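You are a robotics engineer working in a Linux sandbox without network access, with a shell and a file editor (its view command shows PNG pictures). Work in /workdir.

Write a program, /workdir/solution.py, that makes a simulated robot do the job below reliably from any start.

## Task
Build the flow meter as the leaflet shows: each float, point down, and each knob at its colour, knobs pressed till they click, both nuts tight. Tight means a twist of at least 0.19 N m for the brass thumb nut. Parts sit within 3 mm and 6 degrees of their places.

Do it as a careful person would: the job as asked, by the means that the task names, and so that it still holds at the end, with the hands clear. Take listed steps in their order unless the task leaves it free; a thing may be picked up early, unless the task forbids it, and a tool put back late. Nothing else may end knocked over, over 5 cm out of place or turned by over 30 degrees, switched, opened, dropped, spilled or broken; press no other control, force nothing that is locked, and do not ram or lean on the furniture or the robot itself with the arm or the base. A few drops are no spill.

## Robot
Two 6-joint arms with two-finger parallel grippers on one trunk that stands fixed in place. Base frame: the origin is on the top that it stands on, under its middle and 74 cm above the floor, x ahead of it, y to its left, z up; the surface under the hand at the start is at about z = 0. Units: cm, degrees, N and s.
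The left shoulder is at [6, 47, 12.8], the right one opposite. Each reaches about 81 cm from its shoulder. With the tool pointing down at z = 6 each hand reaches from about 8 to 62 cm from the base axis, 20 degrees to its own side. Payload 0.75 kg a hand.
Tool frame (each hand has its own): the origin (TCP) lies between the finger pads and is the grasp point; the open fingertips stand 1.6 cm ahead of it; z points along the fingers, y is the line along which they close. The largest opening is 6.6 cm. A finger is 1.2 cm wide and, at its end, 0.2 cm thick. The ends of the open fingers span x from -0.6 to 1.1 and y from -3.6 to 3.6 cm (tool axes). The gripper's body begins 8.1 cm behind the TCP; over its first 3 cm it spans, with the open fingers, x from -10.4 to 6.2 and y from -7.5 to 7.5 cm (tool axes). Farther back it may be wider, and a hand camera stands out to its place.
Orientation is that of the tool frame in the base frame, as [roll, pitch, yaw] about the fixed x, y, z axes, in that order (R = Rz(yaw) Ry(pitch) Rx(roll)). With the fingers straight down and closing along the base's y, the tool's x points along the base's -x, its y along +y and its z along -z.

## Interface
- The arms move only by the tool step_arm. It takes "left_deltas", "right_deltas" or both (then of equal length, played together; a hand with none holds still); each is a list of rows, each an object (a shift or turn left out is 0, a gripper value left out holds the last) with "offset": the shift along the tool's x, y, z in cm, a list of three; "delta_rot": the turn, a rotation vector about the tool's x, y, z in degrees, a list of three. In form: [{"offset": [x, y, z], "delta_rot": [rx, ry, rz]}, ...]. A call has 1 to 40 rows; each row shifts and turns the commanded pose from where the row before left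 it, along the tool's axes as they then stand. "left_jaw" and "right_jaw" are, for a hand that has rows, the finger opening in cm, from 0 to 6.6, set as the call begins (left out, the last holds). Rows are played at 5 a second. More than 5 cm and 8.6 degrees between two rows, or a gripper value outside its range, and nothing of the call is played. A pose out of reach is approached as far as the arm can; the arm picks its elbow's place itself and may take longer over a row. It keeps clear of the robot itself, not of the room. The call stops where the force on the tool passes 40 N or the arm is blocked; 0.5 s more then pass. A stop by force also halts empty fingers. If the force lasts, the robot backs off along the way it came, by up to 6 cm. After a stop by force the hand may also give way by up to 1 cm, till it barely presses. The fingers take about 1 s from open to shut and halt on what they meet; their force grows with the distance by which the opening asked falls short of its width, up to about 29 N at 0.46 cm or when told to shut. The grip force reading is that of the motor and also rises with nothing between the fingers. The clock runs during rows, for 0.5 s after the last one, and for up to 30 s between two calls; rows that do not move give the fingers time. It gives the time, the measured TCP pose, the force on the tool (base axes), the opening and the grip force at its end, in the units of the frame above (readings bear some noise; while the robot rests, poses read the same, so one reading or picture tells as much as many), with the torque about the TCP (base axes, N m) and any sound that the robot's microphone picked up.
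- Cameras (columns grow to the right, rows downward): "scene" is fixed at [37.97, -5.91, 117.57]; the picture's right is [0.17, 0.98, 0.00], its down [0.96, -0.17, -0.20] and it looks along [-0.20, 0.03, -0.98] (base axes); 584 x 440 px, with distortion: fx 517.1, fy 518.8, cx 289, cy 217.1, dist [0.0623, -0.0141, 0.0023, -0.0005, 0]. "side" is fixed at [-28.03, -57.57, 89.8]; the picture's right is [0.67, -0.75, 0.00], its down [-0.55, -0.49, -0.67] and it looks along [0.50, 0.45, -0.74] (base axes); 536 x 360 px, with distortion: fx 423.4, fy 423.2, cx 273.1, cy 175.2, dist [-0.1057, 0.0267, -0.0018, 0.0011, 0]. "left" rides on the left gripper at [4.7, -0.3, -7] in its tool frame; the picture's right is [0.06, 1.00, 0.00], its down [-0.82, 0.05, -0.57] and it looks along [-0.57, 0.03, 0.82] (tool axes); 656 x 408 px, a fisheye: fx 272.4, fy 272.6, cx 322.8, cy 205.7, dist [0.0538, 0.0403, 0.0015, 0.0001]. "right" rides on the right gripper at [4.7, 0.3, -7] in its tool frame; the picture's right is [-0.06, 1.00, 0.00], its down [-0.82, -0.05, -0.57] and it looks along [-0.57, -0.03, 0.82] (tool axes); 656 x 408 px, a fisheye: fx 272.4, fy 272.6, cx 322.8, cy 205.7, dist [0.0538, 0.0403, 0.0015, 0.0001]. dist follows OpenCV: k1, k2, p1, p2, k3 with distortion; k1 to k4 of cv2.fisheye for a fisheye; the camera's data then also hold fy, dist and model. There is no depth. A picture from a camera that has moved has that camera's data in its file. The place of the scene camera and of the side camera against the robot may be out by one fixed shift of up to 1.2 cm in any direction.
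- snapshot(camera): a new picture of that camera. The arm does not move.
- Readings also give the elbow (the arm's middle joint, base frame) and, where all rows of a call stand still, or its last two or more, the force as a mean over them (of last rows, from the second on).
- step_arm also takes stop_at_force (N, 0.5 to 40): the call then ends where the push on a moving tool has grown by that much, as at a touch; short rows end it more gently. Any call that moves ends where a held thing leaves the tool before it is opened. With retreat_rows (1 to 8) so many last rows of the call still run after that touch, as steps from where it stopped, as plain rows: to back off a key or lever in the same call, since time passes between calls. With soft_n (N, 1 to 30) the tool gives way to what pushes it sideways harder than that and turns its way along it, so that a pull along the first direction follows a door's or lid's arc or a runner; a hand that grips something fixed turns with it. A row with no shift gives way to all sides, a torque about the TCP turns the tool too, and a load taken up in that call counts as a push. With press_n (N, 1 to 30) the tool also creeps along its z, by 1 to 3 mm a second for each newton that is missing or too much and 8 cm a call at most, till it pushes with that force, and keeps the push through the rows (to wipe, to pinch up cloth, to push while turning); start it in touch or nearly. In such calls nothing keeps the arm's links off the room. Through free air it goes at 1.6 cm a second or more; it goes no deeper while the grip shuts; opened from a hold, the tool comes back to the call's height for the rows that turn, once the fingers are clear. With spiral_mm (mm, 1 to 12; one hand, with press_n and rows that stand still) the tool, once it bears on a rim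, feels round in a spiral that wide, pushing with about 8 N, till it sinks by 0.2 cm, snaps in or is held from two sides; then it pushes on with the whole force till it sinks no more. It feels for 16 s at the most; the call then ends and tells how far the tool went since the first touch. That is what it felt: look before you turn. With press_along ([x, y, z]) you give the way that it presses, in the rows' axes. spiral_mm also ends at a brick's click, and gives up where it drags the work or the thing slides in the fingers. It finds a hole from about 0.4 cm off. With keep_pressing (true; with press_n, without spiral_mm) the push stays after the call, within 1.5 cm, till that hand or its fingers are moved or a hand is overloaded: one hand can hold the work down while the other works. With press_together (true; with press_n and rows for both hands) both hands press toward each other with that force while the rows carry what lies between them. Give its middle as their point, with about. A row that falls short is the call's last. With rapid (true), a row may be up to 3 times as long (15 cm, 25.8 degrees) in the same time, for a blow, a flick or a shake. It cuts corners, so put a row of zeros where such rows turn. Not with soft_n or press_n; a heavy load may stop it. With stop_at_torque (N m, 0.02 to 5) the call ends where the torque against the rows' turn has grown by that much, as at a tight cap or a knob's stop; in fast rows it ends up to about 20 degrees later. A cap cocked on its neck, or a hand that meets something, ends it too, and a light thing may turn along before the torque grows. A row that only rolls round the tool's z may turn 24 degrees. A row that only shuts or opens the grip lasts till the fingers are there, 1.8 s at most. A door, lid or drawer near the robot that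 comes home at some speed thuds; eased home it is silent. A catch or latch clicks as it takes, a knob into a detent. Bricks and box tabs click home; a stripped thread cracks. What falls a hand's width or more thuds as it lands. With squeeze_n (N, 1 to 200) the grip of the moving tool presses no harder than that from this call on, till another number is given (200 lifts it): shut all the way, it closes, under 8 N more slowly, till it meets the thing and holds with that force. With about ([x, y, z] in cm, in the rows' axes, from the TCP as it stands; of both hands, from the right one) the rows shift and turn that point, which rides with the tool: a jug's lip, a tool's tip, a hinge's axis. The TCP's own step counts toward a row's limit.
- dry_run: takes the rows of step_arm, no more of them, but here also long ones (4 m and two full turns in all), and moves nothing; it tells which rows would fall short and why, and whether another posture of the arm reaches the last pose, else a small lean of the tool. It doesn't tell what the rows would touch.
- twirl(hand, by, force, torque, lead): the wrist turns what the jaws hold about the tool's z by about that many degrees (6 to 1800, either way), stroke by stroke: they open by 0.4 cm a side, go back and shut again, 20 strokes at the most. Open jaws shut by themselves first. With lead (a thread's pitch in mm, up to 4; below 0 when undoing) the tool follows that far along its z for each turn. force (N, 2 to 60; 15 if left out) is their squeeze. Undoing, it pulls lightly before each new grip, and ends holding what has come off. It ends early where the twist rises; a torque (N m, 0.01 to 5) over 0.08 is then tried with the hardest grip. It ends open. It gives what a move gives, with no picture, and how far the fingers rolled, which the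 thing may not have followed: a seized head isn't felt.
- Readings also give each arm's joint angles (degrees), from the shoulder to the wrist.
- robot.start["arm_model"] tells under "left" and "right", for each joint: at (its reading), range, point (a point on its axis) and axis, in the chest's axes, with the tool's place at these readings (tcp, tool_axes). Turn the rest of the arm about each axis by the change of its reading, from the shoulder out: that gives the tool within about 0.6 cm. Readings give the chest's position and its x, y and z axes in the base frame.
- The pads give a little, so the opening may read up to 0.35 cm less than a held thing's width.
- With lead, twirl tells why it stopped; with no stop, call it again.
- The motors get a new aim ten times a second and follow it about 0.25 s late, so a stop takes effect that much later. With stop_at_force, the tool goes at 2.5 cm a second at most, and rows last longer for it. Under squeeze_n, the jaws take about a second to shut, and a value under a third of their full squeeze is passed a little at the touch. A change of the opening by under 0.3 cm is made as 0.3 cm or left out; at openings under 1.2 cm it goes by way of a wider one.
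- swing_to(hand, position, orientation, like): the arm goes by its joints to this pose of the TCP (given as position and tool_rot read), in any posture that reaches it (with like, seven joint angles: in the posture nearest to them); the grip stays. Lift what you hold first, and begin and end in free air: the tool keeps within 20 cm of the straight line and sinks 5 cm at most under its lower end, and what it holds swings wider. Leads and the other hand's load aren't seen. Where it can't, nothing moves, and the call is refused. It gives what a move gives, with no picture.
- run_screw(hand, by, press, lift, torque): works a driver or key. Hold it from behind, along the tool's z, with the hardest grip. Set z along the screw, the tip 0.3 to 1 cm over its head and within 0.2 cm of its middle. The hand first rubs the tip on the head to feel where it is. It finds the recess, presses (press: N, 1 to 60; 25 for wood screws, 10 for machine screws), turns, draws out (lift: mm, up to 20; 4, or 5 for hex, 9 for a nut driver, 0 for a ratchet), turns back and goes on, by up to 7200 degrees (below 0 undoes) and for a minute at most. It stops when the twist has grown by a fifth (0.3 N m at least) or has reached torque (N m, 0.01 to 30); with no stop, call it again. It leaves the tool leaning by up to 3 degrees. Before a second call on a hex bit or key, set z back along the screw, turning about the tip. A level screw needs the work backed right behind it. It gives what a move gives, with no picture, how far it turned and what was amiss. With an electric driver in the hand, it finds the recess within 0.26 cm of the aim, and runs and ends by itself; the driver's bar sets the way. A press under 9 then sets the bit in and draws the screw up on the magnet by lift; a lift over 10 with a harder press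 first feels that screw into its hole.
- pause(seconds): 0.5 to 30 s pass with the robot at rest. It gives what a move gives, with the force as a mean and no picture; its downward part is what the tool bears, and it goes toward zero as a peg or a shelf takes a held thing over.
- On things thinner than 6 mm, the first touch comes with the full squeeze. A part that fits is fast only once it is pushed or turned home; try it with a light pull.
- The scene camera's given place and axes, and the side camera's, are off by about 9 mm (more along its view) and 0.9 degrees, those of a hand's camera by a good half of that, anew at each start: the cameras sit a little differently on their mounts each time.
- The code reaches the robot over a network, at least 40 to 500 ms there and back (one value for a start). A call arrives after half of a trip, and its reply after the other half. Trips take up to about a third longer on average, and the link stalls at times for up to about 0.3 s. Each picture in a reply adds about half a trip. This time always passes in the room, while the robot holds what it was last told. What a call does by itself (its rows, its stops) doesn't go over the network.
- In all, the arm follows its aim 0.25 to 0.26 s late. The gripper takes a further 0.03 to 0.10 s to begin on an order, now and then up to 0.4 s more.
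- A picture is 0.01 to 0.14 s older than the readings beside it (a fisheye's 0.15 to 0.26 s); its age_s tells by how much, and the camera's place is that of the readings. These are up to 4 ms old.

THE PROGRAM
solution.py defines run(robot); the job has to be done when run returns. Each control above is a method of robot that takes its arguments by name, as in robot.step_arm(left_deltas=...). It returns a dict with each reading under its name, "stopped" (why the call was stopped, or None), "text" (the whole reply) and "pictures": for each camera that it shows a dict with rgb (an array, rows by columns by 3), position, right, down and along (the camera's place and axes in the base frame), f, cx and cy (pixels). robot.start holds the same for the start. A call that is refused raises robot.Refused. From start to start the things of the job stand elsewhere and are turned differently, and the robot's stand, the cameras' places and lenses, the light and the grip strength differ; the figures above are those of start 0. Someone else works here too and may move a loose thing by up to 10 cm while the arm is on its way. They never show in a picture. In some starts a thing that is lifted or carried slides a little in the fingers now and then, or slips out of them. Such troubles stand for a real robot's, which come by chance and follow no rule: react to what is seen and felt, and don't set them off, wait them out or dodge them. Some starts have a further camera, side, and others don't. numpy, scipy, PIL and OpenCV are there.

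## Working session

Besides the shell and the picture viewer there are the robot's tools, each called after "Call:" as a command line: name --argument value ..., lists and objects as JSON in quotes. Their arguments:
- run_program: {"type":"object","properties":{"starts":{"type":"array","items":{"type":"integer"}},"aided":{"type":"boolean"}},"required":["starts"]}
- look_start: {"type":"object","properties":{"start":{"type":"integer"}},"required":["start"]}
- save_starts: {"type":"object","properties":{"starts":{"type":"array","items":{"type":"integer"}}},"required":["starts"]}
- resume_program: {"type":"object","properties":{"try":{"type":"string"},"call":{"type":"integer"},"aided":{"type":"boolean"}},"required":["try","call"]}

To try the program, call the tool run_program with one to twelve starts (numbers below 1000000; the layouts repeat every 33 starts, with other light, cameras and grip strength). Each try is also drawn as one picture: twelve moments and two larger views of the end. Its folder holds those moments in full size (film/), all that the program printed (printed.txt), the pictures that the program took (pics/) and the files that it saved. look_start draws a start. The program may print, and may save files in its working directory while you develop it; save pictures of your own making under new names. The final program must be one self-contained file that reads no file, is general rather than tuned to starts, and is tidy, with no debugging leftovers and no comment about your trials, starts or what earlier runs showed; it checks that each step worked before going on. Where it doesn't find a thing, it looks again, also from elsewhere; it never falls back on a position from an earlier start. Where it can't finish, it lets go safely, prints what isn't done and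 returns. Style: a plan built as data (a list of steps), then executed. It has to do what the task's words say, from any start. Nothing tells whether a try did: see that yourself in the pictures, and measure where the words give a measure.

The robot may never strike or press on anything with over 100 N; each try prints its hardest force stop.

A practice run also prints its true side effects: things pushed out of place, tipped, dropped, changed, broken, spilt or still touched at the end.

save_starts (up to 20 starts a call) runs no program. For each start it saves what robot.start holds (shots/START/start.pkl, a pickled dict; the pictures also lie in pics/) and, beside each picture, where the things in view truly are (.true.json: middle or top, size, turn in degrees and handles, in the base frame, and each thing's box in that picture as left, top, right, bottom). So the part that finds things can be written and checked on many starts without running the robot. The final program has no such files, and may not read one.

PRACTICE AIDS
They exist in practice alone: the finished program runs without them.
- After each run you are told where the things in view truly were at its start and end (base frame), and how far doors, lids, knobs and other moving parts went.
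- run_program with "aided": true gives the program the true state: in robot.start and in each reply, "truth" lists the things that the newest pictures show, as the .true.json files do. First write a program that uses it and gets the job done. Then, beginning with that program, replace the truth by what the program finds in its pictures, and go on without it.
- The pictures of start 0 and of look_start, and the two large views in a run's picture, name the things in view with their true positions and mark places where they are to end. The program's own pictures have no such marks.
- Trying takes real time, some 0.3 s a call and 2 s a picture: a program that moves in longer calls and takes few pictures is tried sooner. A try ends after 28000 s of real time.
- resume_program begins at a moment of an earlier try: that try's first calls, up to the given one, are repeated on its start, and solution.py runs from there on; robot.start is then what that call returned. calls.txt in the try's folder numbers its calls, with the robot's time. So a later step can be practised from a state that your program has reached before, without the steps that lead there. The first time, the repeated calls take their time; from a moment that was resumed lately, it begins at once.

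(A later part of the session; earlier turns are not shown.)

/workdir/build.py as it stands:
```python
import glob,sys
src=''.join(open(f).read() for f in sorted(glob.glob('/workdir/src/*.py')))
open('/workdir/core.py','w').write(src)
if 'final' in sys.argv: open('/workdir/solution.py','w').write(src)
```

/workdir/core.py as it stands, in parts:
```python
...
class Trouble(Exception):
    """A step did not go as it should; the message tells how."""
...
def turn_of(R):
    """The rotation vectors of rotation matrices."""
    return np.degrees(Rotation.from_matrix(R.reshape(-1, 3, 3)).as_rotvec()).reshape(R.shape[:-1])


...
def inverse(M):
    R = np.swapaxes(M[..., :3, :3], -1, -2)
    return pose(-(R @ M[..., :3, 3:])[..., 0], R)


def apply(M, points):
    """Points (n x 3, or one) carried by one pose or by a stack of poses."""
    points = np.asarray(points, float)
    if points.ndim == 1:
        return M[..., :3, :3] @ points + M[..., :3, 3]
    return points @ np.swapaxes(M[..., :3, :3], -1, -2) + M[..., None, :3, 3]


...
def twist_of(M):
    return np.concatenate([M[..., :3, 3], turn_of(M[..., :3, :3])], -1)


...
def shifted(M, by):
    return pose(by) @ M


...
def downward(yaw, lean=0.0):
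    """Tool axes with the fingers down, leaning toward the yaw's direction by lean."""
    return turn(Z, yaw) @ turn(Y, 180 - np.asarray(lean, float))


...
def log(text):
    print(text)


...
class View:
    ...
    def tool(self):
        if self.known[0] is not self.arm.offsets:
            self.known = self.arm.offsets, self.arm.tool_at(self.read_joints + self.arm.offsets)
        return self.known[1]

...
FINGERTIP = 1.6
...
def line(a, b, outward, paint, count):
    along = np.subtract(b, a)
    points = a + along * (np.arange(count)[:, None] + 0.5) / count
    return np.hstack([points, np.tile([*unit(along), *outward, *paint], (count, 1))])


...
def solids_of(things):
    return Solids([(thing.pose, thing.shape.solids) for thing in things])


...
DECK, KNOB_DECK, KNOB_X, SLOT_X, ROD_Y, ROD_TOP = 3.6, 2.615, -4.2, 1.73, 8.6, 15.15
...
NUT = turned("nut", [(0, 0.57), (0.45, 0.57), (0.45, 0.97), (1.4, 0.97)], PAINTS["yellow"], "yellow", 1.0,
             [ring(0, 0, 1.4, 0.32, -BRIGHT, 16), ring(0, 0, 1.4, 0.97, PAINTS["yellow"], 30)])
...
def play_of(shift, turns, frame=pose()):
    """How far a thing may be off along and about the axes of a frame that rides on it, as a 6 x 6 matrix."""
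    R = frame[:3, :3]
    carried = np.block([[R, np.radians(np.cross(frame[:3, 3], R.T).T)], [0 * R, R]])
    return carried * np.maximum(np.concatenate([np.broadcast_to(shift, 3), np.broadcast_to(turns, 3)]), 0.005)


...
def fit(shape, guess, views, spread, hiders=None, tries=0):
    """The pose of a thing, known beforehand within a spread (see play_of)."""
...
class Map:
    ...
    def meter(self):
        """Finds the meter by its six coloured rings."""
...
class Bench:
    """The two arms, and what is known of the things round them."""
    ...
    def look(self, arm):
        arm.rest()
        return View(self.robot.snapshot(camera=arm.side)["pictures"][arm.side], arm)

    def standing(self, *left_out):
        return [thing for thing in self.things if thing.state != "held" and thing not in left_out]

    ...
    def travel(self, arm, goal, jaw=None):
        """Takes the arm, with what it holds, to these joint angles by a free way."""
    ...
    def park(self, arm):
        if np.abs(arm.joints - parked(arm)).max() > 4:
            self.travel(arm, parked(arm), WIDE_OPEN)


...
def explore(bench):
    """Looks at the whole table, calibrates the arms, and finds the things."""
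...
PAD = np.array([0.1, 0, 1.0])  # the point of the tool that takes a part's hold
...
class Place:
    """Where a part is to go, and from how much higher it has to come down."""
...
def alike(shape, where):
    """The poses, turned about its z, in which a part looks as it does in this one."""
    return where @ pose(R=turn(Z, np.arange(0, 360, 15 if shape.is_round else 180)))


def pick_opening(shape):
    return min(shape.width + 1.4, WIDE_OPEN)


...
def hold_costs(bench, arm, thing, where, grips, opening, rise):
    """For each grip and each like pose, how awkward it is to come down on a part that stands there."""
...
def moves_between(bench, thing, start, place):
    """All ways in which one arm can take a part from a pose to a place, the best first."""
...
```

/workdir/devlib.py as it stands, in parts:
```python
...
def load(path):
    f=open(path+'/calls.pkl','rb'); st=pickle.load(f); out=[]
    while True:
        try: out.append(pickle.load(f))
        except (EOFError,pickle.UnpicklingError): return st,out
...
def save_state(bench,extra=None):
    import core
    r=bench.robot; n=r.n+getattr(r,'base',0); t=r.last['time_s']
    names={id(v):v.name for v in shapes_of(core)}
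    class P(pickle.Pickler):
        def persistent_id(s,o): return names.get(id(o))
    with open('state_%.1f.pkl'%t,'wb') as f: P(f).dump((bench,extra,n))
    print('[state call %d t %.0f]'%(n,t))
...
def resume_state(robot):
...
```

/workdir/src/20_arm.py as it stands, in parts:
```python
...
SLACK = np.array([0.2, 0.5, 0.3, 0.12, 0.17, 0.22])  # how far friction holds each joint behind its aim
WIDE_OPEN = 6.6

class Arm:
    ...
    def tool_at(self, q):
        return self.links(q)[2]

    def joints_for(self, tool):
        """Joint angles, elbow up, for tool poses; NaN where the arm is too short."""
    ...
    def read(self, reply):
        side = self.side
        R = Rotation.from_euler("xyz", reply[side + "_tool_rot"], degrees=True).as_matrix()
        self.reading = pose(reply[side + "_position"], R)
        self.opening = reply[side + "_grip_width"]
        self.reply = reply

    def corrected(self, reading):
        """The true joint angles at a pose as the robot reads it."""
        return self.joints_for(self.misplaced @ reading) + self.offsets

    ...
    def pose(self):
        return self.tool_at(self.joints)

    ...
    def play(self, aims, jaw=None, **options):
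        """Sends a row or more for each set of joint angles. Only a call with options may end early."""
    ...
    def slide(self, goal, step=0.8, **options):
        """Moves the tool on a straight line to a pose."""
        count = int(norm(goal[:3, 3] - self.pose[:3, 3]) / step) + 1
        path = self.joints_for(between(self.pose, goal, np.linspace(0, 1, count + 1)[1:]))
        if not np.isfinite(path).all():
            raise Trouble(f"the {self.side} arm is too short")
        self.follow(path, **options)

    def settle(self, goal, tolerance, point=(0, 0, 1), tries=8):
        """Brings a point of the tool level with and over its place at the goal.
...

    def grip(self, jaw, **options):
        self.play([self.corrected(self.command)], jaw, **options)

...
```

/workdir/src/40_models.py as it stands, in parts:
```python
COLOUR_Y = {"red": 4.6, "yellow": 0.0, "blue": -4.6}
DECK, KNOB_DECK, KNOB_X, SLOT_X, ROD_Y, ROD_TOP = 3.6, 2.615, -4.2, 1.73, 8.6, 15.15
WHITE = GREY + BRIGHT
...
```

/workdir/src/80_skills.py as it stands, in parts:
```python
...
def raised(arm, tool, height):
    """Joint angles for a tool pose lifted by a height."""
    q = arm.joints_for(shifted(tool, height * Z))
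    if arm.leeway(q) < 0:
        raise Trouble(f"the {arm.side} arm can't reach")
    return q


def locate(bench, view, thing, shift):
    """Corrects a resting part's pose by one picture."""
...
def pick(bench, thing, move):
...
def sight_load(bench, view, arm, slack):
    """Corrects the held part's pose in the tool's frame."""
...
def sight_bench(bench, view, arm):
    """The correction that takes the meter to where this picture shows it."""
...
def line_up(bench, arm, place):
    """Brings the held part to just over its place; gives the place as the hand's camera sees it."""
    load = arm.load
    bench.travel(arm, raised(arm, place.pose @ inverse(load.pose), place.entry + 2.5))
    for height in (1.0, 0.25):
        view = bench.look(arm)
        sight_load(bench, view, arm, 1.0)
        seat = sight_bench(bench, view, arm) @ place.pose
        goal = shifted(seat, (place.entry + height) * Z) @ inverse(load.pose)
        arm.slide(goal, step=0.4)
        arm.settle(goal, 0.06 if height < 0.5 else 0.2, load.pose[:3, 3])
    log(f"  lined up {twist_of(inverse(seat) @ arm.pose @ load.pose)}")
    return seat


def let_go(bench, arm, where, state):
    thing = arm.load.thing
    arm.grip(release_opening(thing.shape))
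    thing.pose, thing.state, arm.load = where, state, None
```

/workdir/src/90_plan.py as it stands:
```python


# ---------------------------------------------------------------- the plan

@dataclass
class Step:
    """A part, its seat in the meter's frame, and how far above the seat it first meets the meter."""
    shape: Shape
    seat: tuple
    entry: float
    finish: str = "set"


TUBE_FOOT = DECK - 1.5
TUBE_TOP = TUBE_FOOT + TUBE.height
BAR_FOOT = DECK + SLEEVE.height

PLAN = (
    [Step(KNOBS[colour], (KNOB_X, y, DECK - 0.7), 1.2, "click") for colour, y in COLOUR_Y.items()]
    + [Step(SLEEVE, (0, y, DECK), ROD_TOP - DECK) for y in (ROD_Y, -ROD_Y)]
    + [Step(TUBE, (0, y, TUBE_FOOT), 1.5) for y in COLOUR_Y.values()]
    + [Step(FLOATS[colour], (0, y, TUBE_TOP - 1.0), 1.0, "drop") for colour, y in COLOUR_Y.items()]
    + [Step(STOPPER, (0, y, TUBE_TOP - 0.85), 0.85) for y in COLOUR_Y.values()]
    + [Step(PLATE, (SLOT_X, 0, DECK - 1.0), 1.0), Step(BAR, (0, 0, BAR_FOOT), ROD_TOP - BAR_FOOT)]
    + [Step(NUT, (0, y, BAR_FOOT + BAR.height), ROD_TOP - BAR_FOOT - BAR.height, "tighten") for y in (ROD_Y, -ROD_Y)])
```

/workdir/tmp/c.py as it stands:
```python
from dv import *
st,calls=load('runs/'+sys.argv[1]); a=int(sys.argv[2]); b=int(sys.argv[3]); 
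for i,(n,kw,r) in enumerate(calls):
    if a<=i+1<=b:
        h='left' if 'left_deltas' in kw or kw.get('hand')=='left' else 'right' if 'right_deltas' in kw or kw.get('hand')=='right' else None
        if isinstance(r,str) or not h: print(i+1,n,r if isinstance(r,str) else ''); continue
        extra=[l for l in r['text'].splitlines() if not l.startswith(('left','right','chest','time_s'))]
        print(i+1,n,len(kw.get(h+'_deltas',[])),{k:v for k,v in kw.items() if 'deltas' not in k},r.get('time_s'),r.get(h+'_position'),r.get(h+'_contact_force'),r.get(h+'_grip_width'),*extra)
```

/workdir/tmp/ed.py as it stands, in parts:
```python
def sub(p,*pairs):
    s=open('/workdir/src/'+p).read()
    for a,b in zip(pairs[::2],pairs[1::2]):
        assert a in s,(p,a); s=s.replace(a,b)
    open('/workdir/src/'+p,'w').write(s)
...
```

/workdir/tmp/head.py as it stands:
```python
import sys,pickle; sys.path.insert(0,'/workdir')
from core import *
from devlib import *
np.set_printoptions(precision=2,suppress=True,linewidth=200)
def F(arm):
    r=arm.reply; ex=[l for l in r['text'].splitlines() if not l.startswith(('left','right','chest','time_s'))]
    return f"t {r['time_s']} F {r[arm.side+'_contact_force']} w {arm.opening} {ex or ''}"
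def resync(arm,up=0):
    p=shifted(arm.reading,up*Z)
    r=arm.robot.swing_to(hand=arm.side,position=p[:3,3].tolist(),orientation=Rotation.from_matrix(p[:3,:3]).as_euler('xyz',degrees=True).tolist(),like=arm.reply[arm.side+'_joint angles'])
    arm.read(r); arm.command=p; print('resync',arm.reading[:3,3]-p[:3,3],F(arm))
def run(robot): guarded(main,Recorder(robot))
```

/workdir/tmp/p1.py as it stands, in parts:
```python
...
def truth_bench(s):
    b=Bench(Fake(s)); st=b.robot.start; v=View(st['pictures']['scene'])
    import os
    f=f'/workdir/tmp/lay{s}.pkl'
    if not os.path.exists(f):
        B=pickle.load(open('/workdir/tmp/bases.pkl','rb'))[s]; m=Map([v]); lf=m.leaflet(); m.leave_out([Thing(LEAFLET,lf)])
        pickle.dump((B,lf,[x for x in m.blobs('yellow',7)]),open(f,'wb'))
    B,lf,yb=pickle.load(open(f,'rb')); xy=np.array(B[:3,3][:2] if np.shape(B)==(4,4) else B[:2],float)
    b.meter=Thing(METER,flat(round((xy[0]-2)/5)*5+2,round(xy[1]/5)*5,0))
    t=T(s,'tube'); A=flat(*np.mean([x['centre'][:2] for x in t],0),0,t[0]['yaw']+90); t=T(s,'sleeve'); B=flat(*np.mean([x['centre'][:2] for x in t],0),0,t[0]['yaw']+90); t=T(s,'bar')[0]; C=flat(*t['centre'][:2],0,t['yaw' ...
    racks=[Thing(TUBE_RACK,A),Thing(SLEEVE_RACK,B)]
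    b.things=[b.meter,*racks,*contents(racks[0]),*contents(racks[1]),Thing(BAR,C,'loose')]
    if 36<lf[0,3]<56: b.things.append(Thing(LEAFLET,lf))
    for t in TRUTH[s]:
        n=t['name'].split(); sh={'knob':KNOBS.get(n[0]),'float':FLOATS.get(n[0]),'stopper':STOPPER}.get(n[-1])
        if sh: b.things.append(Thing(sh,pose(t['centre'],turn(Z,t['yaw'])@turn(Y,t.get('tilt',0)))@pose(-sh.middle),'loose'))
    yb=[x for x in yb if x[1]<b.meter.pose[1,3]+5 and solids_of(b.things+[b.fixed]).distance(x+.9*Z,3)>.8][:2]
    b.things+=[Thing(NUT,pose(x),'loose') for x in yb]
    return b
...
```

```bash
cd /workdir
python3 - <<'E'
import sys; sys.path.insert(0,'/workdir/tmp')
from ed import *
sub('40_models.py','3.6, 2.615, -4.2, 1.73, 8.6, 15.15','3.5, 2.515, -4.2, 1.73, 8.6, 15.05')
sub('90_plan.py','DECK - 0.7), 1.2','DECK - 0.6), 1.1')
sub('20_arm.py','WIDE_OPEN = 6.6','STIFFNESS = np.array([43, 265, 227, 10.4, 37, 10.4])  # N m for each radian\nWIDE_OPEN = 6.6')
sub('20_arm.py','    def grip(self','''    def push(self, force, point, sink=0.0):
        """Aims each joint beyond its angle by as much as makes a point of the tool bear with a force (N)."""
        q = self.joints
        levers = (apply(self.tool_at(q + 0.01 * np.eye(6)), point) - apply(self.pose, point)) / np.radians(0.01)
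        beyond = np.degrees(0.01 * levers @ force / STIFFNESS)
        lower = np.nan_to_num(self.joints_for(shifted(self.pose, -sink * Z)) - q)
        beyond += lower + SLACK * np.clip((beyond + lower) / 0.2, -1, 1)
        self.play(np.linspace(self.corrected(self.command), q + self.sag + beyond, 4)[1:])

    @property
    def heard(self):
        return "heard:" in self.reply["text"]

    def grip(self''')
open('/workdir/src/80_skills.py','a').write('''

def height_over(arm, seat):
    """How far the held part's foot is above a seat."""
    return (arm.pose @ arm.load.pose)[2, 3] - seat[2, 3]


def over(arm, seat, height):
    """The tool's pose that holds the part at a height above a seat."""
    return shifted(seat, height * Z) @ inverse(arm.load.pose)


def report(arm, seat, what):
    heard = [line for line in arm.reply["text"].splitlines() if line.startswith(("heard", "the ", "stopped"))]
    rel = twist_of(inverse(seat) @ arm.pose @ arm.load.pose)[:5] if arm.load else apply(inverse(seat) @ arm.pose, TIP)
    log(f"  {what} {rel} F {arm.reply[arm.side + '_contact_force']} {arm.opening} {heard or ''}")


def enter(bench, arm, seat, entry):
    """Sets the part's foot into or over what takes it."""
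    foot = arm.load.pose[:3, 3]
    for attempt in range(6):
        arm.settle(over(arm, seat, entry + 0.25), 0.06, foot)
        report(arm, seat, "settled")
        arm.slide(over(arm, seat, max(entry - 0.7, 0)), step=0.3, learn=0)
        report(arm, seat, "plunged")
        if height_over(arm, seat) < entry - 0.38:
            return
        if attempt % 3 == 2:
            arm.play([arm.corrected(arm.command)], press_n=8, spiral_mm=3)
            report(arm, seat, "spiral")
            if height_over(arm, seat) < entry - 0.38:
                return
        arm.slide(over(arm, seat, entry + 0.8), learn=0)
        bench.look(arm)
    raise Trouble(f"the {arm.load.thing.shape.name} does not go in")


TIP = np.array([0.2, 0, FINGERTIP])


def click(bench, arm, seat):
    """Presses a knob home with the shut fingertips."""
    arm.slide(shifted(arm.pose, 2.6 * Z))
    arm.grip(0)
    top = apply(seat, 1.9 * Z)
    touching = shifted(arm.pose, top - apply(arm.pose, TIP))
    arm.settle(shifted(touching, 0.4 * Z), 0.15, TIP)
    for force in (6, 16, 22, 27, 32, 36):
        arm.push(-force * Z, TIP, 0.4 if force < 10 else 0)
        report(arm, seat, f"press {force}")
        if arm.heard:
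            break
    arm.slide(shifted(arm.pose, 1 * Z), learn=0)
''')
sub('80_skills.py','''    for height in (1.0, 0.25):
        view = bench.look(arm)
        sight_load(bench, view, arm, 1.0)
        seat = sight_bench(bench, view, arm) @ place.pose
        goal = shifted(seat, (place.entry + height) * Z) @ inverse(load.pose)
        arm.slide(goal, step=0.4)
        arm.settle(goal, 0.06 if height < 0.5 else 0.2, load.pose[:3, 3])
    log(f"  lined up {twist_of(inverse(seat) @ arm.pose @ load.pose)}")
''','''    for height in (0.7, 0.25):
        view = bench.look(arm)
        sight_load(bench, view, arm, 1.0)
        seat = sight_bench(bench, view, arm) @ place.pose
        arm.slide(over(arm, seat, place.entry + height), step=0.4)
''')
E
python3 build.py
cat tmp/head.py - > solution.py <<'E'
def main(robot):
    r=resume_state(robot)
    if r: b,k0=r
    else: b=Bench(robot); explore(b); k0=0; print(b.meter.pose[:3,3],len(b.things)); save_state(b,0)
    for k,st in list(enumerate(PLAN))[k0:]:
        pl=Place(b.meter.pose@pose(st.seat),st.entry); c=[t for t in b.things if t.shape is st.shape and t.state!='placed']
        t,m=min([(t,m) for t in c for m in moves_between(b,t,t.pose,pl)[:1]],key=lambda x:x[1].cost); arm=m.arm; print(st.shape.name,arm.side)
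        pick(b,t,m); seat=line_up(b,arm,m.place); enter(b,arm,seat,st.entry)
        if st.finish!='drop':
            if height_over(arm,seat)>.6: arm.slide(over(arm,seat,0.1),learn=0); report(arm,seat,'down')
            for n in (5,12,18) if st.finish=='set' else (5,):
                arm.push(-n*Z,arm.load.pose[:3,3],.2); report(arm,seat,f'push {n}')
            arm.push(-1*Z,arm.load.pose[:3,3])
        b.look(arm)
        if st.finish=='tighten':
            for _ in range(2):
                arm.read(robot.twirl(hand=arm.side,by=1080,force=15,torque=0.25,lead=1)); report(arm,seat,'twirl'); print(F(arm)); arm.command=arm.reading
        let_go(b,arm,seat if st.finish!='drop' else shifted(seat,-7*Z),'placed')
        if arm.heard: print(F(arm))
        if st.finish=='click': click(b,arm,seat)
        arm.slide(shifted(arm.pose,max(3,min(st.entry,4.5))*Z)); b.look(arm); save_state(b,k+1)
E
```

```text
(no output)
```

Call:
run_program --starts '[0]'

```text
start 0: the program ran to its end; ended at 1130 s after 704 calls; force stops 1, the hardest at 40 N; side effects: fm head is still touched; picture: runs/016_start0/film.png
truly, at the start (base frame, cm): flow tube middle [42.6, 31.1, 5.1], turned -87.0 degrees; red float middle [37.0, 25.4, 2.6], turned -87.0 degrees; outlet stopper middle [44.4, -9.7, 2.3], turned -124.0 degrees; flow tube middle [42.8, 25.6, 5.1], turned -87.0 degrees; yellow float middle [29.6, 16.3, 1.1], turned 28.0 degrees; outlet stopper middle [38.6, 0.1, 2.3], turned 101.0 degrees; flow tube middle [43.1, 20.1, 5.1], turned -87.0 degrees; blue float middle [28.8, 37.0, 1.1], turned -122.0 degrees; outlet stopper middle [23.2, -2.4, 2.3], turned 104.0 degrees; spacer sleeve middle [41.0, -19.9, 4.9], turned -109.0 degrees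; spacer sleeve middle [35.4, -36.6, 4.9], turned -109.0 degrees; backing plate middle [41.8, -29.5, 5.3], turned -109.0 degrees; head bar middle [9.6, -15.2, 0.8], turned 134.0 degrees; red valve knob middle [10.0, 13.8, 0.9], turned 45.0 degrees; yellow valve knob middle [37.6, 42.5, 0.9], turned -62.0 degrees; blue valve knob middle [20.6, 31.7, 0.9], turned 165.0 degrees
truly, at the end (base frame, cm): flow tube middle [32.0, 0.0, 6.5], turned -120.0 degrees; red float middle [31.9, 4.6, 3.1], turned -88.0 degrees; outlet stopper middle [32.0, 4.6, 12.4], turned -109.0 degrees; flow tube middle [32.0, 4.6, 6.5], turned -120.0 degrees; yellow float middle [31.9, 0.1, 3.1], turned 12.0 degrees; outlet stopper middle [32.0, -4.6, 12.4], turned -170.0 degrees; flow tube middle [32.0, -4.6, 6.5], turned -111.0 degrees; blue float middle [32.1, -4.6, 3.1], turned -167.0 degrees; outlet stopper middle [32.0, 0.0, 12.4], turned 149.0 degrees; spacer sleeve middle [32.0, 8.6, 7.7], turned -95.0 degrees; spacer sleeve middle [32.0, -8.6, 7.7], turned -54.0 degrees; backing plate middle [33.8, 0.0, 7.1], turned -90.0 degrees; head bar middle [32.0, 0.0, 13.0], turned 90.0 degrees; red valve knob middle [27.8, 4.6, 3.8], turned 45.0 degrees; yellow valve knob middle [27.8, 0.0, 3.8], turned -136.0 degrees; blue valve knob middle [27.8, -4.6, 3.8], turned 138.0 degrees
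tate call 630 t 933]
head bar right
  head bar 0.73/79 [-0.12 -0.06  0.07  0.11  0.   -0.02]
  head bar 0.65/75 [-0.11 -0.01  0.16  0.2   0.01 -0.02]
  grip off [ 0.08  0.12  0.15  0.41 -0.24 -0.01]
  width 4.37 force 29.2
  load 0.63/73 [0.09 0.04 0.39 0.   0.99 0.1 ]
  meter 0.00/0 [-32.68  -0.05  -0.04   0.     0.     0.19]
  load 0.63/72 [ 0.    0.    0.01 -0.02 -0.02  0.  ]
  meter 0.00/0 [-32.68  -0.05  -0.04   0.     0.     0.19]
  settled [ 0.04  0.    3.22  0.03 -0.05] F [7.0, 10.4, 1.2] 4.37 
  plunged [-0.06 -0.01  2.74  0.32 -0.27] F [5.3, 8.5, 2.7] 4.37 
  settled [-0.03 -0.05  3.41  0.04  0.05] F [4.0, 5.3, -0.2] 4.37 
  plunged [ 0.01 -0.01  2.06  0.03  0.14] F [4.3, 7.5, 0.9] 4.37 
  down [ 0.   -0.04  0.04  0.22 -0.08] F [4.9, 8.2, 4.9] 4.38 
  push 5 [-0.   -0.05  0.04  0.4  -0.29] F [2.5, 5.1, 11.9] 4.37 
  push 12 [ 0.   -0.08  0.04  0.6  -0.59] F [0.8, 4.2, 15.9] 4.37 
  push 18 [ 0.03 -0.09  0.06  0.58 -1.18] F [2.1, 8.6, 20.9] 4.37 
[state call 667 t 982]
nut right
  nut 0.84/72 [ 0.05  0.04 -0.03  0.    0.    0.  ]
  nut 0.75/70 [0.12 0.06 0.01 0.02 0.03 0.  ]
  grip off [ 0.07  0.04  0.09 -0.39  0.19  0.32]
  width 1.85 force 29.3
  load 0.69/62 [-0.03  0.03  0.04  0.04  0.42 -0.02]
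  meter 0.00/0 [-32.68  -0.05  -0.04   0.     0.     0.19]
  load 0.75/66 [-0.02  0.01  0.05  0.03 -0.18 -0.02]
  meter 0.00/0 [-32.68  -0.05  -0.04   0.     0.     0.19]
  settled [ 0.08  0.12  1.89  0.32 -0.21] F [1.5, 2.4, 0.4] 1.85 
  plunged [ 0.16 -0.01  0.56 -0.06 -0.19] F [4.7, 9.5, 4.8] 1.85 
  push 5 [ 0.16  0.    0.55  0.02 -0.39] F [-2.9, -4.5, 5.8] 1.85 
  twirl [ 0.99  0.02  0.43 64.94  1.09] F [0.9, 3.1, 1.1] 1.88 ['stopped: the arm has no room for the strokes']
t 1067.4 F [0.9, 3.1, 1.1] w 1.88 ['fingers rolled: 143.0', 'strokes: 5', 'stopped: the arm has no room for the strokes']
  twirl [ 1.33  0.18 -1.35 62.62  2.86] F [4.0, 9.5, 4.0] 4.63 ['stopped: the arm has no room for the strokes']
t 1123.7 F [4.0, 9.5, 4.0] w 4.63 ['fingers rolled: 3.0', 'strokes: 3', 'stopped: the arm has no room for the strokes']
[state call 703 t 1127]
nut right
CRASH File "/workdir/core.py", line 239, in follow | self.play(path + self.sag + SLACK * heading, jaw) | File "/workdir/core.py", line 232, in play | raise Trouble(f"the {self.side} arm stopped: {why}") | core.Trouble: the right arm stopped: stopped in row 4 (right hand): the force on the tool passed its limit at 40 N (the readings are from after the stop); the commanded pose is now the measured one
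```

```bash
cd /workdir; cut -c1-150 runs/016_start0/printed.txt | sed -E 's/ +/ /g' | awk '/^(blue knob|yellow knob|yellow float|blue float)/{skip=1} /^(red|sleeve|tube|stopper|backing)/{skip=0} /^head bar/{exit} !skip' | grep -v '^ rack' | head -190
```

```text
[32.68 -0.06 0.04] 22
[state call 90 t 179]
red knob left
 red knob 0.87/38 [ 0.08 0.03 -0.03 -0.01 -0.05 0. ]
 red knob 0.82/36 [ 0.13 -0.01 0.01 -0.01 -0.02 -0. ]
 grip off [ 0.07 -0.06 -0.07 0.01 0.02 -0.01]
 width 1.88 force 29.3
 load 0.49/19 [-0.01 0.01 0.02 -0.01 -0.18 -0. ]
 meter 0.91/158 [ 0.02 -0.04 -0. 0.02 0.05 -0.01]
 load 0.58/22 [-0.02 0.01 0.04 -0. -0.26 -0. ]
 meter 0.89/153 [ 0.03 -0.06 -0.01 0.04 0.03 -0.08]
 settled [ 0.03 -0.02 1.26 -0.15 0.25] F [-0.3, -1.5, 1.0] 1.88 
 plunged [ 0.09 0. 0.85 -0.16 0.25] F [-1.8, -0.4, 10.4] 1.88 
 settled [ 0.07 -0.01 1.3 0.02 -0.17] F [1.3, -1.3, 1.3] 1.88 
 plunged [ 0.07 0.02 0.86 0.12 -0.26] F [-0.1, -0.2, 7.3] 1.88 
 settled [-0.02 0.03 1.31 0.12 -0.07] F [1.0, -1.2, 1.9] 1.88 
 plunged [ 0.05 -0.04 0.52 -0.18 -0.06] F [0.2, -2.1, 3.3] 1.88 
 push 5 [ 0.06 -0.04 0.12 -0.19 -0.17] F [1.8, -3.5, 6.8] 1.88 
 press 6 [0.07 0.02 1.91] F [-0.5, 0.4, 5.7] 0.0 
 press 16 [0.06 0.05 1.88] F [-2.2, 3.2, 17.4] 0.0 
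 press 22 [0.09 0.11 1.85] F [-0.7, 0.9, 20.5] 0.0 
 press 27 [0.06 0.07 1.79] F [-0.8, -0.2, 29.3] 0.0 ['heard: snap']
[state call 143 t 254]
sleeve right
 sleeve 0.70/41 [ 0.02 0.02 0. -0.07 -0.06 -0.12]
 sleeve 0.68/39 [ 0.02 0.05 0.01 0.02 0.06 -0.12]
 grip off [-0.01 -0.06 0.14 0.05 0.18 -0.07]
 width 1.13 force 29.2
 load 0.64/44 [-0.01 0.02 0. 0.06 -0.83 -0.04]
 meter 0.00/0 [-32.68 -0.05 -0.04 0. 0. 0.19]
 load 0.60/42 [ 0.01 0.01 -0.01 0.03 -0.14 -0.02]
 meter 0.00/0 [-32.68 -0.05 -0.04 0. 0. 0.19]
 settled [ 0.03 -0.01 11.82 -0.24 -0.16] F [5.5, 12.2, 3.8] 1.13 
 plunged [ 0.1 -0. 11.35 0.27 -0.48] F [4.2, 9.9, 5.8] 1.13 
 settled [ 0.05 0.01 11.86 0.03 -0.17] F [5.4, 9.1, 3.2] 1.13 
 plunged [ 0.02 0.02 10.55 -0.05 0.34] F [4.0, 7.1, 1.0] 1.13 
 down [ 0.03 0.01 0.65 -0.06 -0.37] F [0.7, 1.2, 2.2] 1.13 
 push 5 [ 0.03 -0.01 0.41 0.13 -0.39] F [1.8, 6.3, 2.0] 1.13 
 push 12 [-0.01 0.01 0.04 0.32 -0.2 ] F [6.8, 15.3, 12.7] 1.12 
 push 18 [-0.02 0.05 0.04 0.78 -0.14] F [8.4, 14.9, 17.6] 1.13 
[state call 278 t 445]
sleeve right
 sleeve 0.67/39 [ 0.03 0.01 -0.03 -0.07 -0.02 0.33]
 sleeve 0.71/42 [ 0.05 0.02 -0.02 0.03 -0.04 0.31]
 grip off [ 0.09 0.06 0.06 0.18 -0.06 -0.26]
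 width 1.15 force 29.0
 load 0.58/38 [ 0.01 0.02 0.08 -0.16 -2.33 -0. ]
 meter 0.93/170 [-0.01 -0. 0.02 -0.02 -0. 0.07]
 load 0.57/37 [-0.01 0.01 0.02 0.04 -0.12 0. ]
 meter 0.95/155 [-0.02 -0.02 -0. -0.03 -0.01 0.1 ]
 settled [ 0.09 -0. 11.75 -0. -0.08] F [5.7, 7.7, 2.0] 1.12 
 plunged [ 0.04 0.02 10.96 0.09 0.02] F [5.3, 8.1, 3.9] 1.12 
 down [ 0.15 0.02 0.55 -0.02 -0.59] F [-0.8, -0.5, 1.8] 1.12 
 push 5 [ 0.12 0.03 0.2 -0.02 -0.49] F [0.1, 0.2, 2.1] 1.12 
 push 12 [ 0.1 0.01 -0.01 -0.01 -0.49] F [1.7, 2.7, 14.5] 1.12 
 push 18 [ 0.2 0.02 -0.04 0.07 -0.99] F [2.3, 2.5, 21.2] 1.12 
[state call 312 t 493]
tube left
 tube 0.67/36 [ 0.02 -0.02 -0.02 -0.13 0.6 0.07]
 tube 0.69/37 [ 0.07 0.02 -0. 0.02 1.13 0.11]
 grip off [ 0.04 0.09 0.03 0.06 0.59 -0.18]
 width 1.88 force 28.8
 load 0.64/46 [ 0.02 0.01 -0.01 -0.12 -0.65 -0. ]
 meter 0.93/141 [ 0.02 -0.04 -0.02 0.04 -0.03 -0.03]
 load 0.66/47 [ 0.04 0.01 -0.02 0.05 -0.23 -0. ]
 meter 0.92/134 [ 0.03 -0.01 -0.02 0.03 -0.04 -0.04]
 settled [-0.05 -0.02 1.69 0.14 0.12] F [-0.3, -2.0, 1.1] 1.88 
 plunged [ 0.04 -0.02 0.8 0.14 0.02] F [1.9, -2.1, 2.4] 1.88 
 down [ 0.05 -0.04 0.13 -0.05 0.33] F [0.3, -1.6, 1.4] 1.88 
 push 5 [ 0.02 -0.02 -0.08 -0.05 0.33] F [-0.6, 0.3, 9.7] 1.88 
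 push 12 [ 0.06 -0.01 -0.08 -0.05 0.33] F [1.1, -1.4, 18.0] 1.88 
 push 18 [ 0.07 -0.01 -0.09 -0.05 0.33] F [-1.1, 2.1, 21.3] 1.88 
[state call 343 t 541]
tube left
 tube 0.77/43 [-0.17 -0.03 -0.03 -0.2 0.45 0.42]
 tube 0.70/39 [-0.14 0.03 -0. 0.01 1.23 0.37]
 grip off [ 0.03 0.09 0.13 0.11 0.85 -0.07]
 width 1.88 force 29.1
 load 0.70/48 [ 0.07 0.01 -0.06 -0.21 -0.81 -0.01]
 meter 0.90/139 [ 0.03 -0.01 -0.04 0.03 -0.02 -0. ]
 load 0.71/50 [ 0.09 0.01 -0.08 0.09 -0.58 -0.01]
 meter 0.88/129 [ 0.04 -0.03 -0.03 0.03 0. -0.08]
 settled [0.01 0.04 1.9 0.05 0.01] F [2.7, -6.1, -0.8] 1.88 
 plunged [ 0.01 -0.04 0.99 0.05 -0.18] F [-1.0, 1.5, -2.0] 1.88 
 down [ 0.07 0.01 0.34 0.04 -0.38] F [2.0, -3.4, 2.5] 1.88 
 push 5 [ 0.02 -0.03 0.02 -0.06 -0.28] F [3.9, -6.1, 8.9] 1.88 
 push 12 [ 0.08 -0. 0.03 0.02 -0.69] F [3.6, -5.7, 16.3] 1.88 
 push 18 [ 0.13 0.01 0.02 0.01 -1.08] F [1.2, -1.8, 19.4] 1.88 
[state call 377 t 587]
tube left
 tube 0.59/32 [-0.26 0.08 -0.02 0.03 -0.39 1.48]
 tube 0.57/30 [-0.2 0.09 -0.03 0.08 0.59 1.41]
 grip off [ 0.01 0.07 -0. 0.06 1.08 -0.23]
 width 1.89 force 28.5
 load 0.70/48 [-0.07 0.01 -0.1 -0.09 -0.39 0.01]
 meter 0.91/81 [ 0.02 -0.03 -0.04 0.02 -0.01 -0.03]
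 load 0.64/44 [-0.03 -0. 0.02 -0.06 0.13 0.01]
 meter 0.88/80 [ 0.02 -0.04 -0.04 0.05 -0.02 -0.08]
 settled [-0.05 0.03 1.71 0. 0.3 ] F [0.3, 0.0, -1.7] 1.88 
 plunged [ 0.1 0.05 0.76 -0.01 -0. ] F [5.4, -8.9, 0.4] 1.88 
 down [ 0.06 0.04 0.01 -0.01 -0. ] F [5.1, -9.3, 1.8] 1.88 
 push 5 [ 0.16 0.04 0.01 -0.02 -0.5 ] F [3.3, -6.5, 12.1] 1.88 
 push 12 [ 0.16 0.06 0.02 -0.04 -0.8 ] F [4.2, -8.4, 16.0] 1.88 
 push 18 [ 0.11 0.05 0. -0.04 -0.9 ] F [1.0, -3.4, 20.7] 1.88 
[state call 414 t 635]
red float left
 red float 0.76/28 [-0.34 -0.14 -0.03 0.01 -0.05 -0. ]
 red float 0.68/25 [-0.27 -0.11 -0.07 -0.01 -0.05 -0. ]
 grip off [ 0.06 0.13 -0.09 0.14 -0.11 0.13]
 width 1.12 force 29.3
 load 0.79/16 [-0. 0.01 0.02 -0.03 -0.43 -0. ]
 meter 0.93/171 [ 0.03 -0.05 -0.02 0.04 -0.01 -0.06]
 load 0.89/17 [-0.01 0.01 0.02 -0.03 -0.44 -0. ]
 meter 0.92/163 [ 0.07 -0.02 -0.02 0.03 -0.03 0. ]
 settled [-0.06 0.03 1.29 0.27 0.22] F [-0.9, 0.1, 1.1] 1.12 
 plunged [ 0.06 -0.09 0.55 -0.04 -0.07] F [1.3, -1.3, 2.6] 1.12 
[state call 440 t 669]
stopper right
 stopper 0.91/50 [ 0.07 0.1 0.02 0.11 -0.02 -0. ]
 stopper 0.81/54 [ 0.12 0.1 0.04 0.09 -0.01 0. ]
 grip off [ 0.02 0.06 0.16 -0.16 0.01 0.32]
 width 2.14 force 28.7
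 load 0.39/24 [-0.01 0.02 0.05 0.03 0.15 -0.01]
 meter 0.91/84 [-0. 0.03 0.04 0.02 0.04 0.03]
 load 0.36/22 [-0.02 0.02 0.05 0.07 -0.29 -0.01]
 meter 0.90/79 [-0.02 0.02 0.01 0.02 0.02 0.03]
 settled [-0.03 0.03 1.01 -0.06 0.23] F [2.0, 4.4, -2.0] 2.14 
 plunged [ 0.01 0.01 0.19 -0.17 0.03] F [6.9, 12.7, 2.1] 2.14 
 push 5 [ 0.03 0.01 0.04 -0.18 -0.17] F [-1.5, -2.9, 5.3] 2.14 
 push 12 [ 0.03 0.01 0.03 -0.19 -0.27] F [2.3, 2.2, 13.4] 2.14 
 push 18 [-0.02 0.01 0.03 -0.19 -0.37] F [2.0, 2.8, 17.6] 2.14 
[state call 533 t 801]
stopper right
 stopper 0.86/47 [ 0.08 0.08 0.02 -0.06 0. 0. ]
 stopper 0.87/51 [ 0.11 0.09 0.03 -0.11 -0.03 0. ]
 grip off [ 0.05 -0.04 -0.03 -0.1 0.08 -0.11]
 width 2.16 force 28.9
 load 0.52/27 [ 0.05 0.03 -0.01 0.16 -0.21 -0.02]
 meter 0.87/142 [-0. 0.02 -0.01 -0.02 0.06 0.06]
 load 0.61/31 [ 0.01 0.02 -0.02 0.16 -0.31 -0. ]
 meter 0.88/131 [0.03 0.05 0.01 0.03 0.08 0.03]
 settled [-0.02 0.02 1.12 0.2 0. ] F [5.0, 8.2, 2.8] 2.16 
 plunged [ 0.13 -0.07 0.23 -0.12 -0.28] F [3.3, 6.5, 1.5] 2.16 
 push 5 [ 0.16 -0. 0.09 -0.11 -0.19] F [-2.0, -2.9, 6.9] 2.16 
 push 12 [ 0.19 0.03 0.08 -0.12 -0.28] F [-3.4, -4.2, 14.7] 2.16 
 push 18 [ 0.18 0.04 0.08 -0.32 -0.38] F [1.6, 2.8, 24.6] 2.16 
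[state call 566 t 845]
stopper right
 stopper 0.89/44 [ 0.04 0.08 -0. -0.01 -0.11 -0. ]
 stopper 0.85/47 [ 0.05 0.08 0. -0. -0.08 -0. ]
 grip off [ 0.14 0.03 0.11 -0. -0.11 -0.09]
 width 2.13 force 29.2
 load 0.54/28 [-0.01 0.03 0.01 0.27 -0.14 0.02]
 meter 0.91/109 [ 0.01 0.04 -0.03 -0.01 0.02 0.11]
 load 0.52/25 [ 0. 0.01 -0. 0.03 -0.03 -0. ]
 meter 0.89/94 [-0. 0.04 -0.02 -0.01 0.04 0.12]
 settled [-0.05 -0. 1.14 0.09 0.14] F [-0.5, -0.7, 0.7] 2.13 
 plunged [-0.01 0.02 0.13 0.08 -0.07] F [3.3, 5.3, 0.6] 2.13 
 push 5 [ 0.07 -0.02 0.05 -0.02 -0.36] F [1.2, 1.5, 8.2] 2.13 
 push 12 [ 0.06 -0.01 0.04 -0.14 -0.76] F [1.3, 3.1, 18.8] 2.13 
 push 18 [ 0.14 -0. 0.04 -0.15 -1.26] F [-0.6, 0.1, 22.8] 2.13 
[state call 598 t 891]
backing plate right
 backing plate 0.89/78 [-0.02 0. -0.01 -0.33 -0.26 0.33]
 backing plate 0.74/45 [-0.06 0.03 -0.02 -0.33 0.02 0.3 ]
 grip off [ 0.12 0.03 -0.02 0.05 0.08 -0.01]
 width 0.31 force 28.3
 load 0.78/44 [-0. 0.03 0.03 0.11 -0.34 0.03]
 meter 0.91/103 [-0.02 0.06 -0.03 -0.04 -0.07 0.02]
 load 0.70/39 [ 0.01 0.01 0.01 0.02 -0.13 -0.01]
 meter 0.90/93 [ 0. 0.03 0. 0.02 -0.06 0.07]
 settled [ 0.03 -0.03 1.28 0.03 -0.21] F [3.0, 3.0, 1.1] 0.3 
 plunged [ 0.05 0.07 0.62 0.23 -0.22] F [-1.1, -1.8, 0.0] 0.3 
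 down [ 0.04 0.13 0.58 0.34 -0.12] F [0.9, 1.7, 2.2] 0.3 
 push 5 [ 0.02 0.01 0.13 -0.06 -0.21] F [-0.1, 2.1, 1.9] 0.3 
 push 12 [ 0.04 -0.07 -0.09 -0.37 -0.29] F [4.8, 8.1, 15.1] 0.3 
 push 18 [ 0.03 -0.08 -0.13 -0.59 -0.89] F [3.7, 8.9, 19.9] 0.31 
[state call 630 t 933]
```

View /workdir/runs/016_start0/film.png

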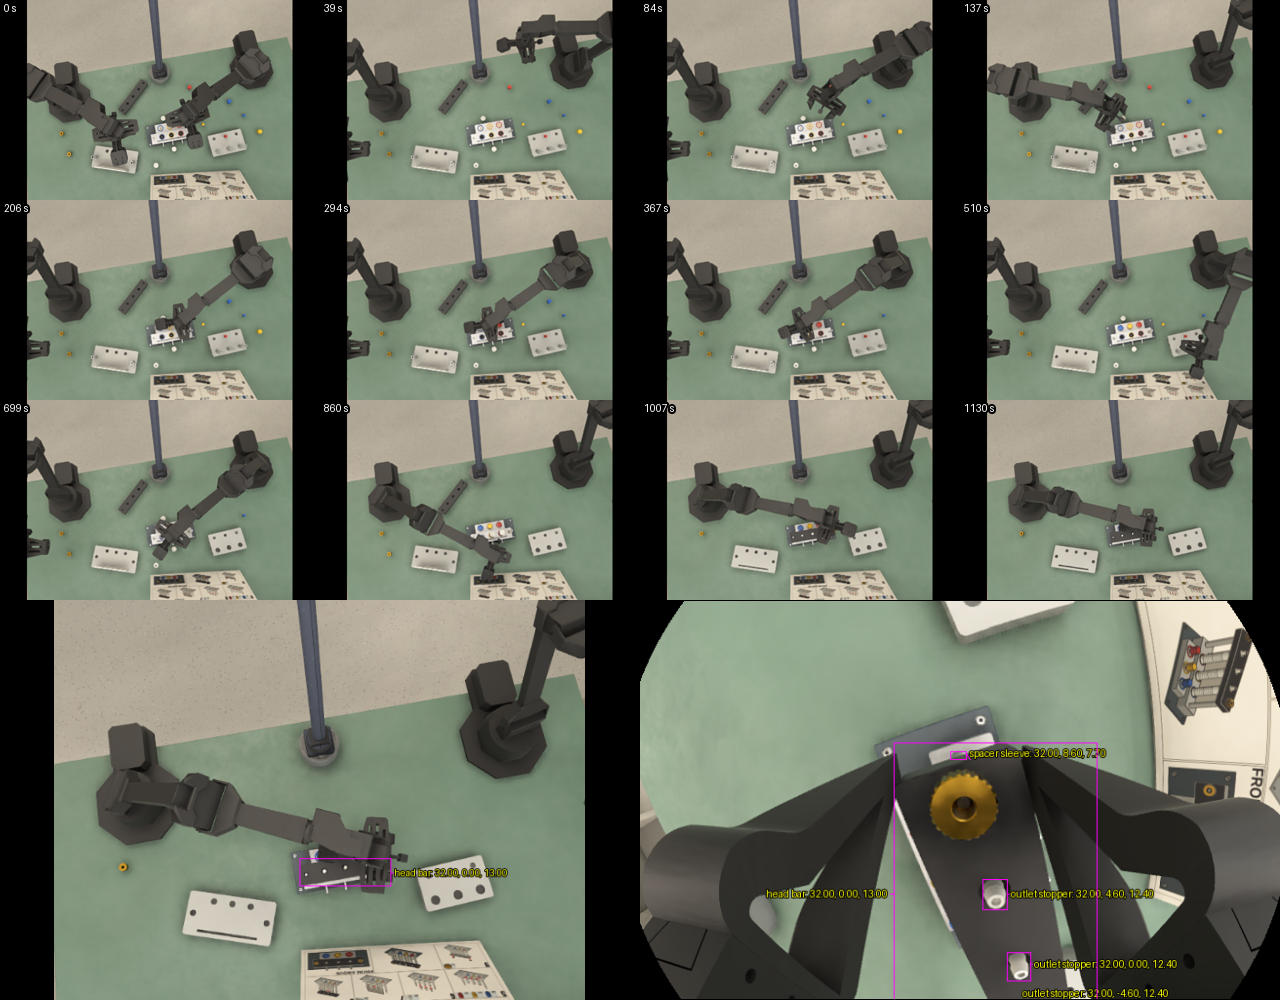

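```bash
cd /workdir
cat >> src/80_skills.py <<'E'


def tighten(bench, nut):
    """Runs a nut down its rod with whichever hand can stand upright over it."""
    grip = inverse(pose((0, 0, 1.05), downward(0)) @ pose((0, 0, -PAD[2])))
    options = [(cost, arm, where) for arm in bench.arms for cost, where in zip(
        hold_costs(bench, arm, nut, nut.pose, grip[None], pick_opening(NUT), 2.0)[0], alike(NUT, nut.pose))]
    cost, arm, where = min(options, key=lambda option: option[0])
    if not np.isfinite(cost):
        raise Trouble("no hand can stand over the nut")
    for other in bench.arms:
        if other is not arm:
            bench.park(other)
    bench.travel(arm, raised(arm, where @ inverse(grip), 2.0), pick_opening(NUT))
    nut.pose = where
    seen = locate(bench, bench.look(arm), nut, 0.15)
    goal = pose(seen[:3, 3], where[:3, :3]) @ inverse(grip)
    arm.slide(goal, step=0.4)
    arm.settle(goal, 0.08, (0, 0, 1))
    for _ in range(5):
        arm.read(bench.robot.twirl(hand=arm.side, by=720, force=15, torque=0.25, lead=1))
        arm.command = arm.reading
        lines = [line for line in arm.reply["text"].splitlines() if not line.startswith(("left", "right", "chest"))]
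        log(f"  twirl {(inverse(goal) @ arm.pose)[:3, 3]} {turn_of(goal[:3, :3].T @ arm.pose[:3, :3])} {lines} {arm.opening} {arm.reply[arm.side + '_wrist_torque']}")
        view = bench.look(arm)
        found = fit(NUT, nut.pose, [view], play_of((0.1, 0.1, 0.4), 0.5), solids_of(bench.standing(nut)), 300)
        log(f"  nut {found.support:.2f} {found.pose[:3, 3] - bench.meter.pose[:3, 3]}")
        if arm.reply["stopped"]:
            break
    return arm
E
python3 build.py
cat tmp/head.py - > solution.py <<'E'
def main(robot):
    b,k0=resume_state(robot); print([ (t['name'],t['centre']) for t in robot.start.get('truth',[]) if 'bar' in t['name']])
    for k,st in list(enumerate(PLAN))[k0:]:
        pl=Place(b.meter.pose@pose(st.seat),st.entry); c=[t for t in b.things if t.shape is st.shape and t.state!='placed']
        t,m=min([(t,m) for t in c for m in moves_between(b,t,t.pose,pl)[:1]],key=lambda x:x[1].cost); arm=m.arm; print(st.shape.name,arm.side)
        import core; core.log=lambda t:None
        pick(b,t,m); seat=line_up(b,arm,m.place); enter(b,arm,seat,st.entry); core.log=print
        report(arm,seat,'in'); let_go(b,arm,shifted(seat,height_over(arm,seat)*Z),'placed'); arm.slide(shifted(arm.pose,3*Z)); save_state(b,k)
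        arm=tighten(b,t); arm.slide(shifted(arm.pose,2*Z)); v=b.look(arm)
E
```

```text
(no output)
```

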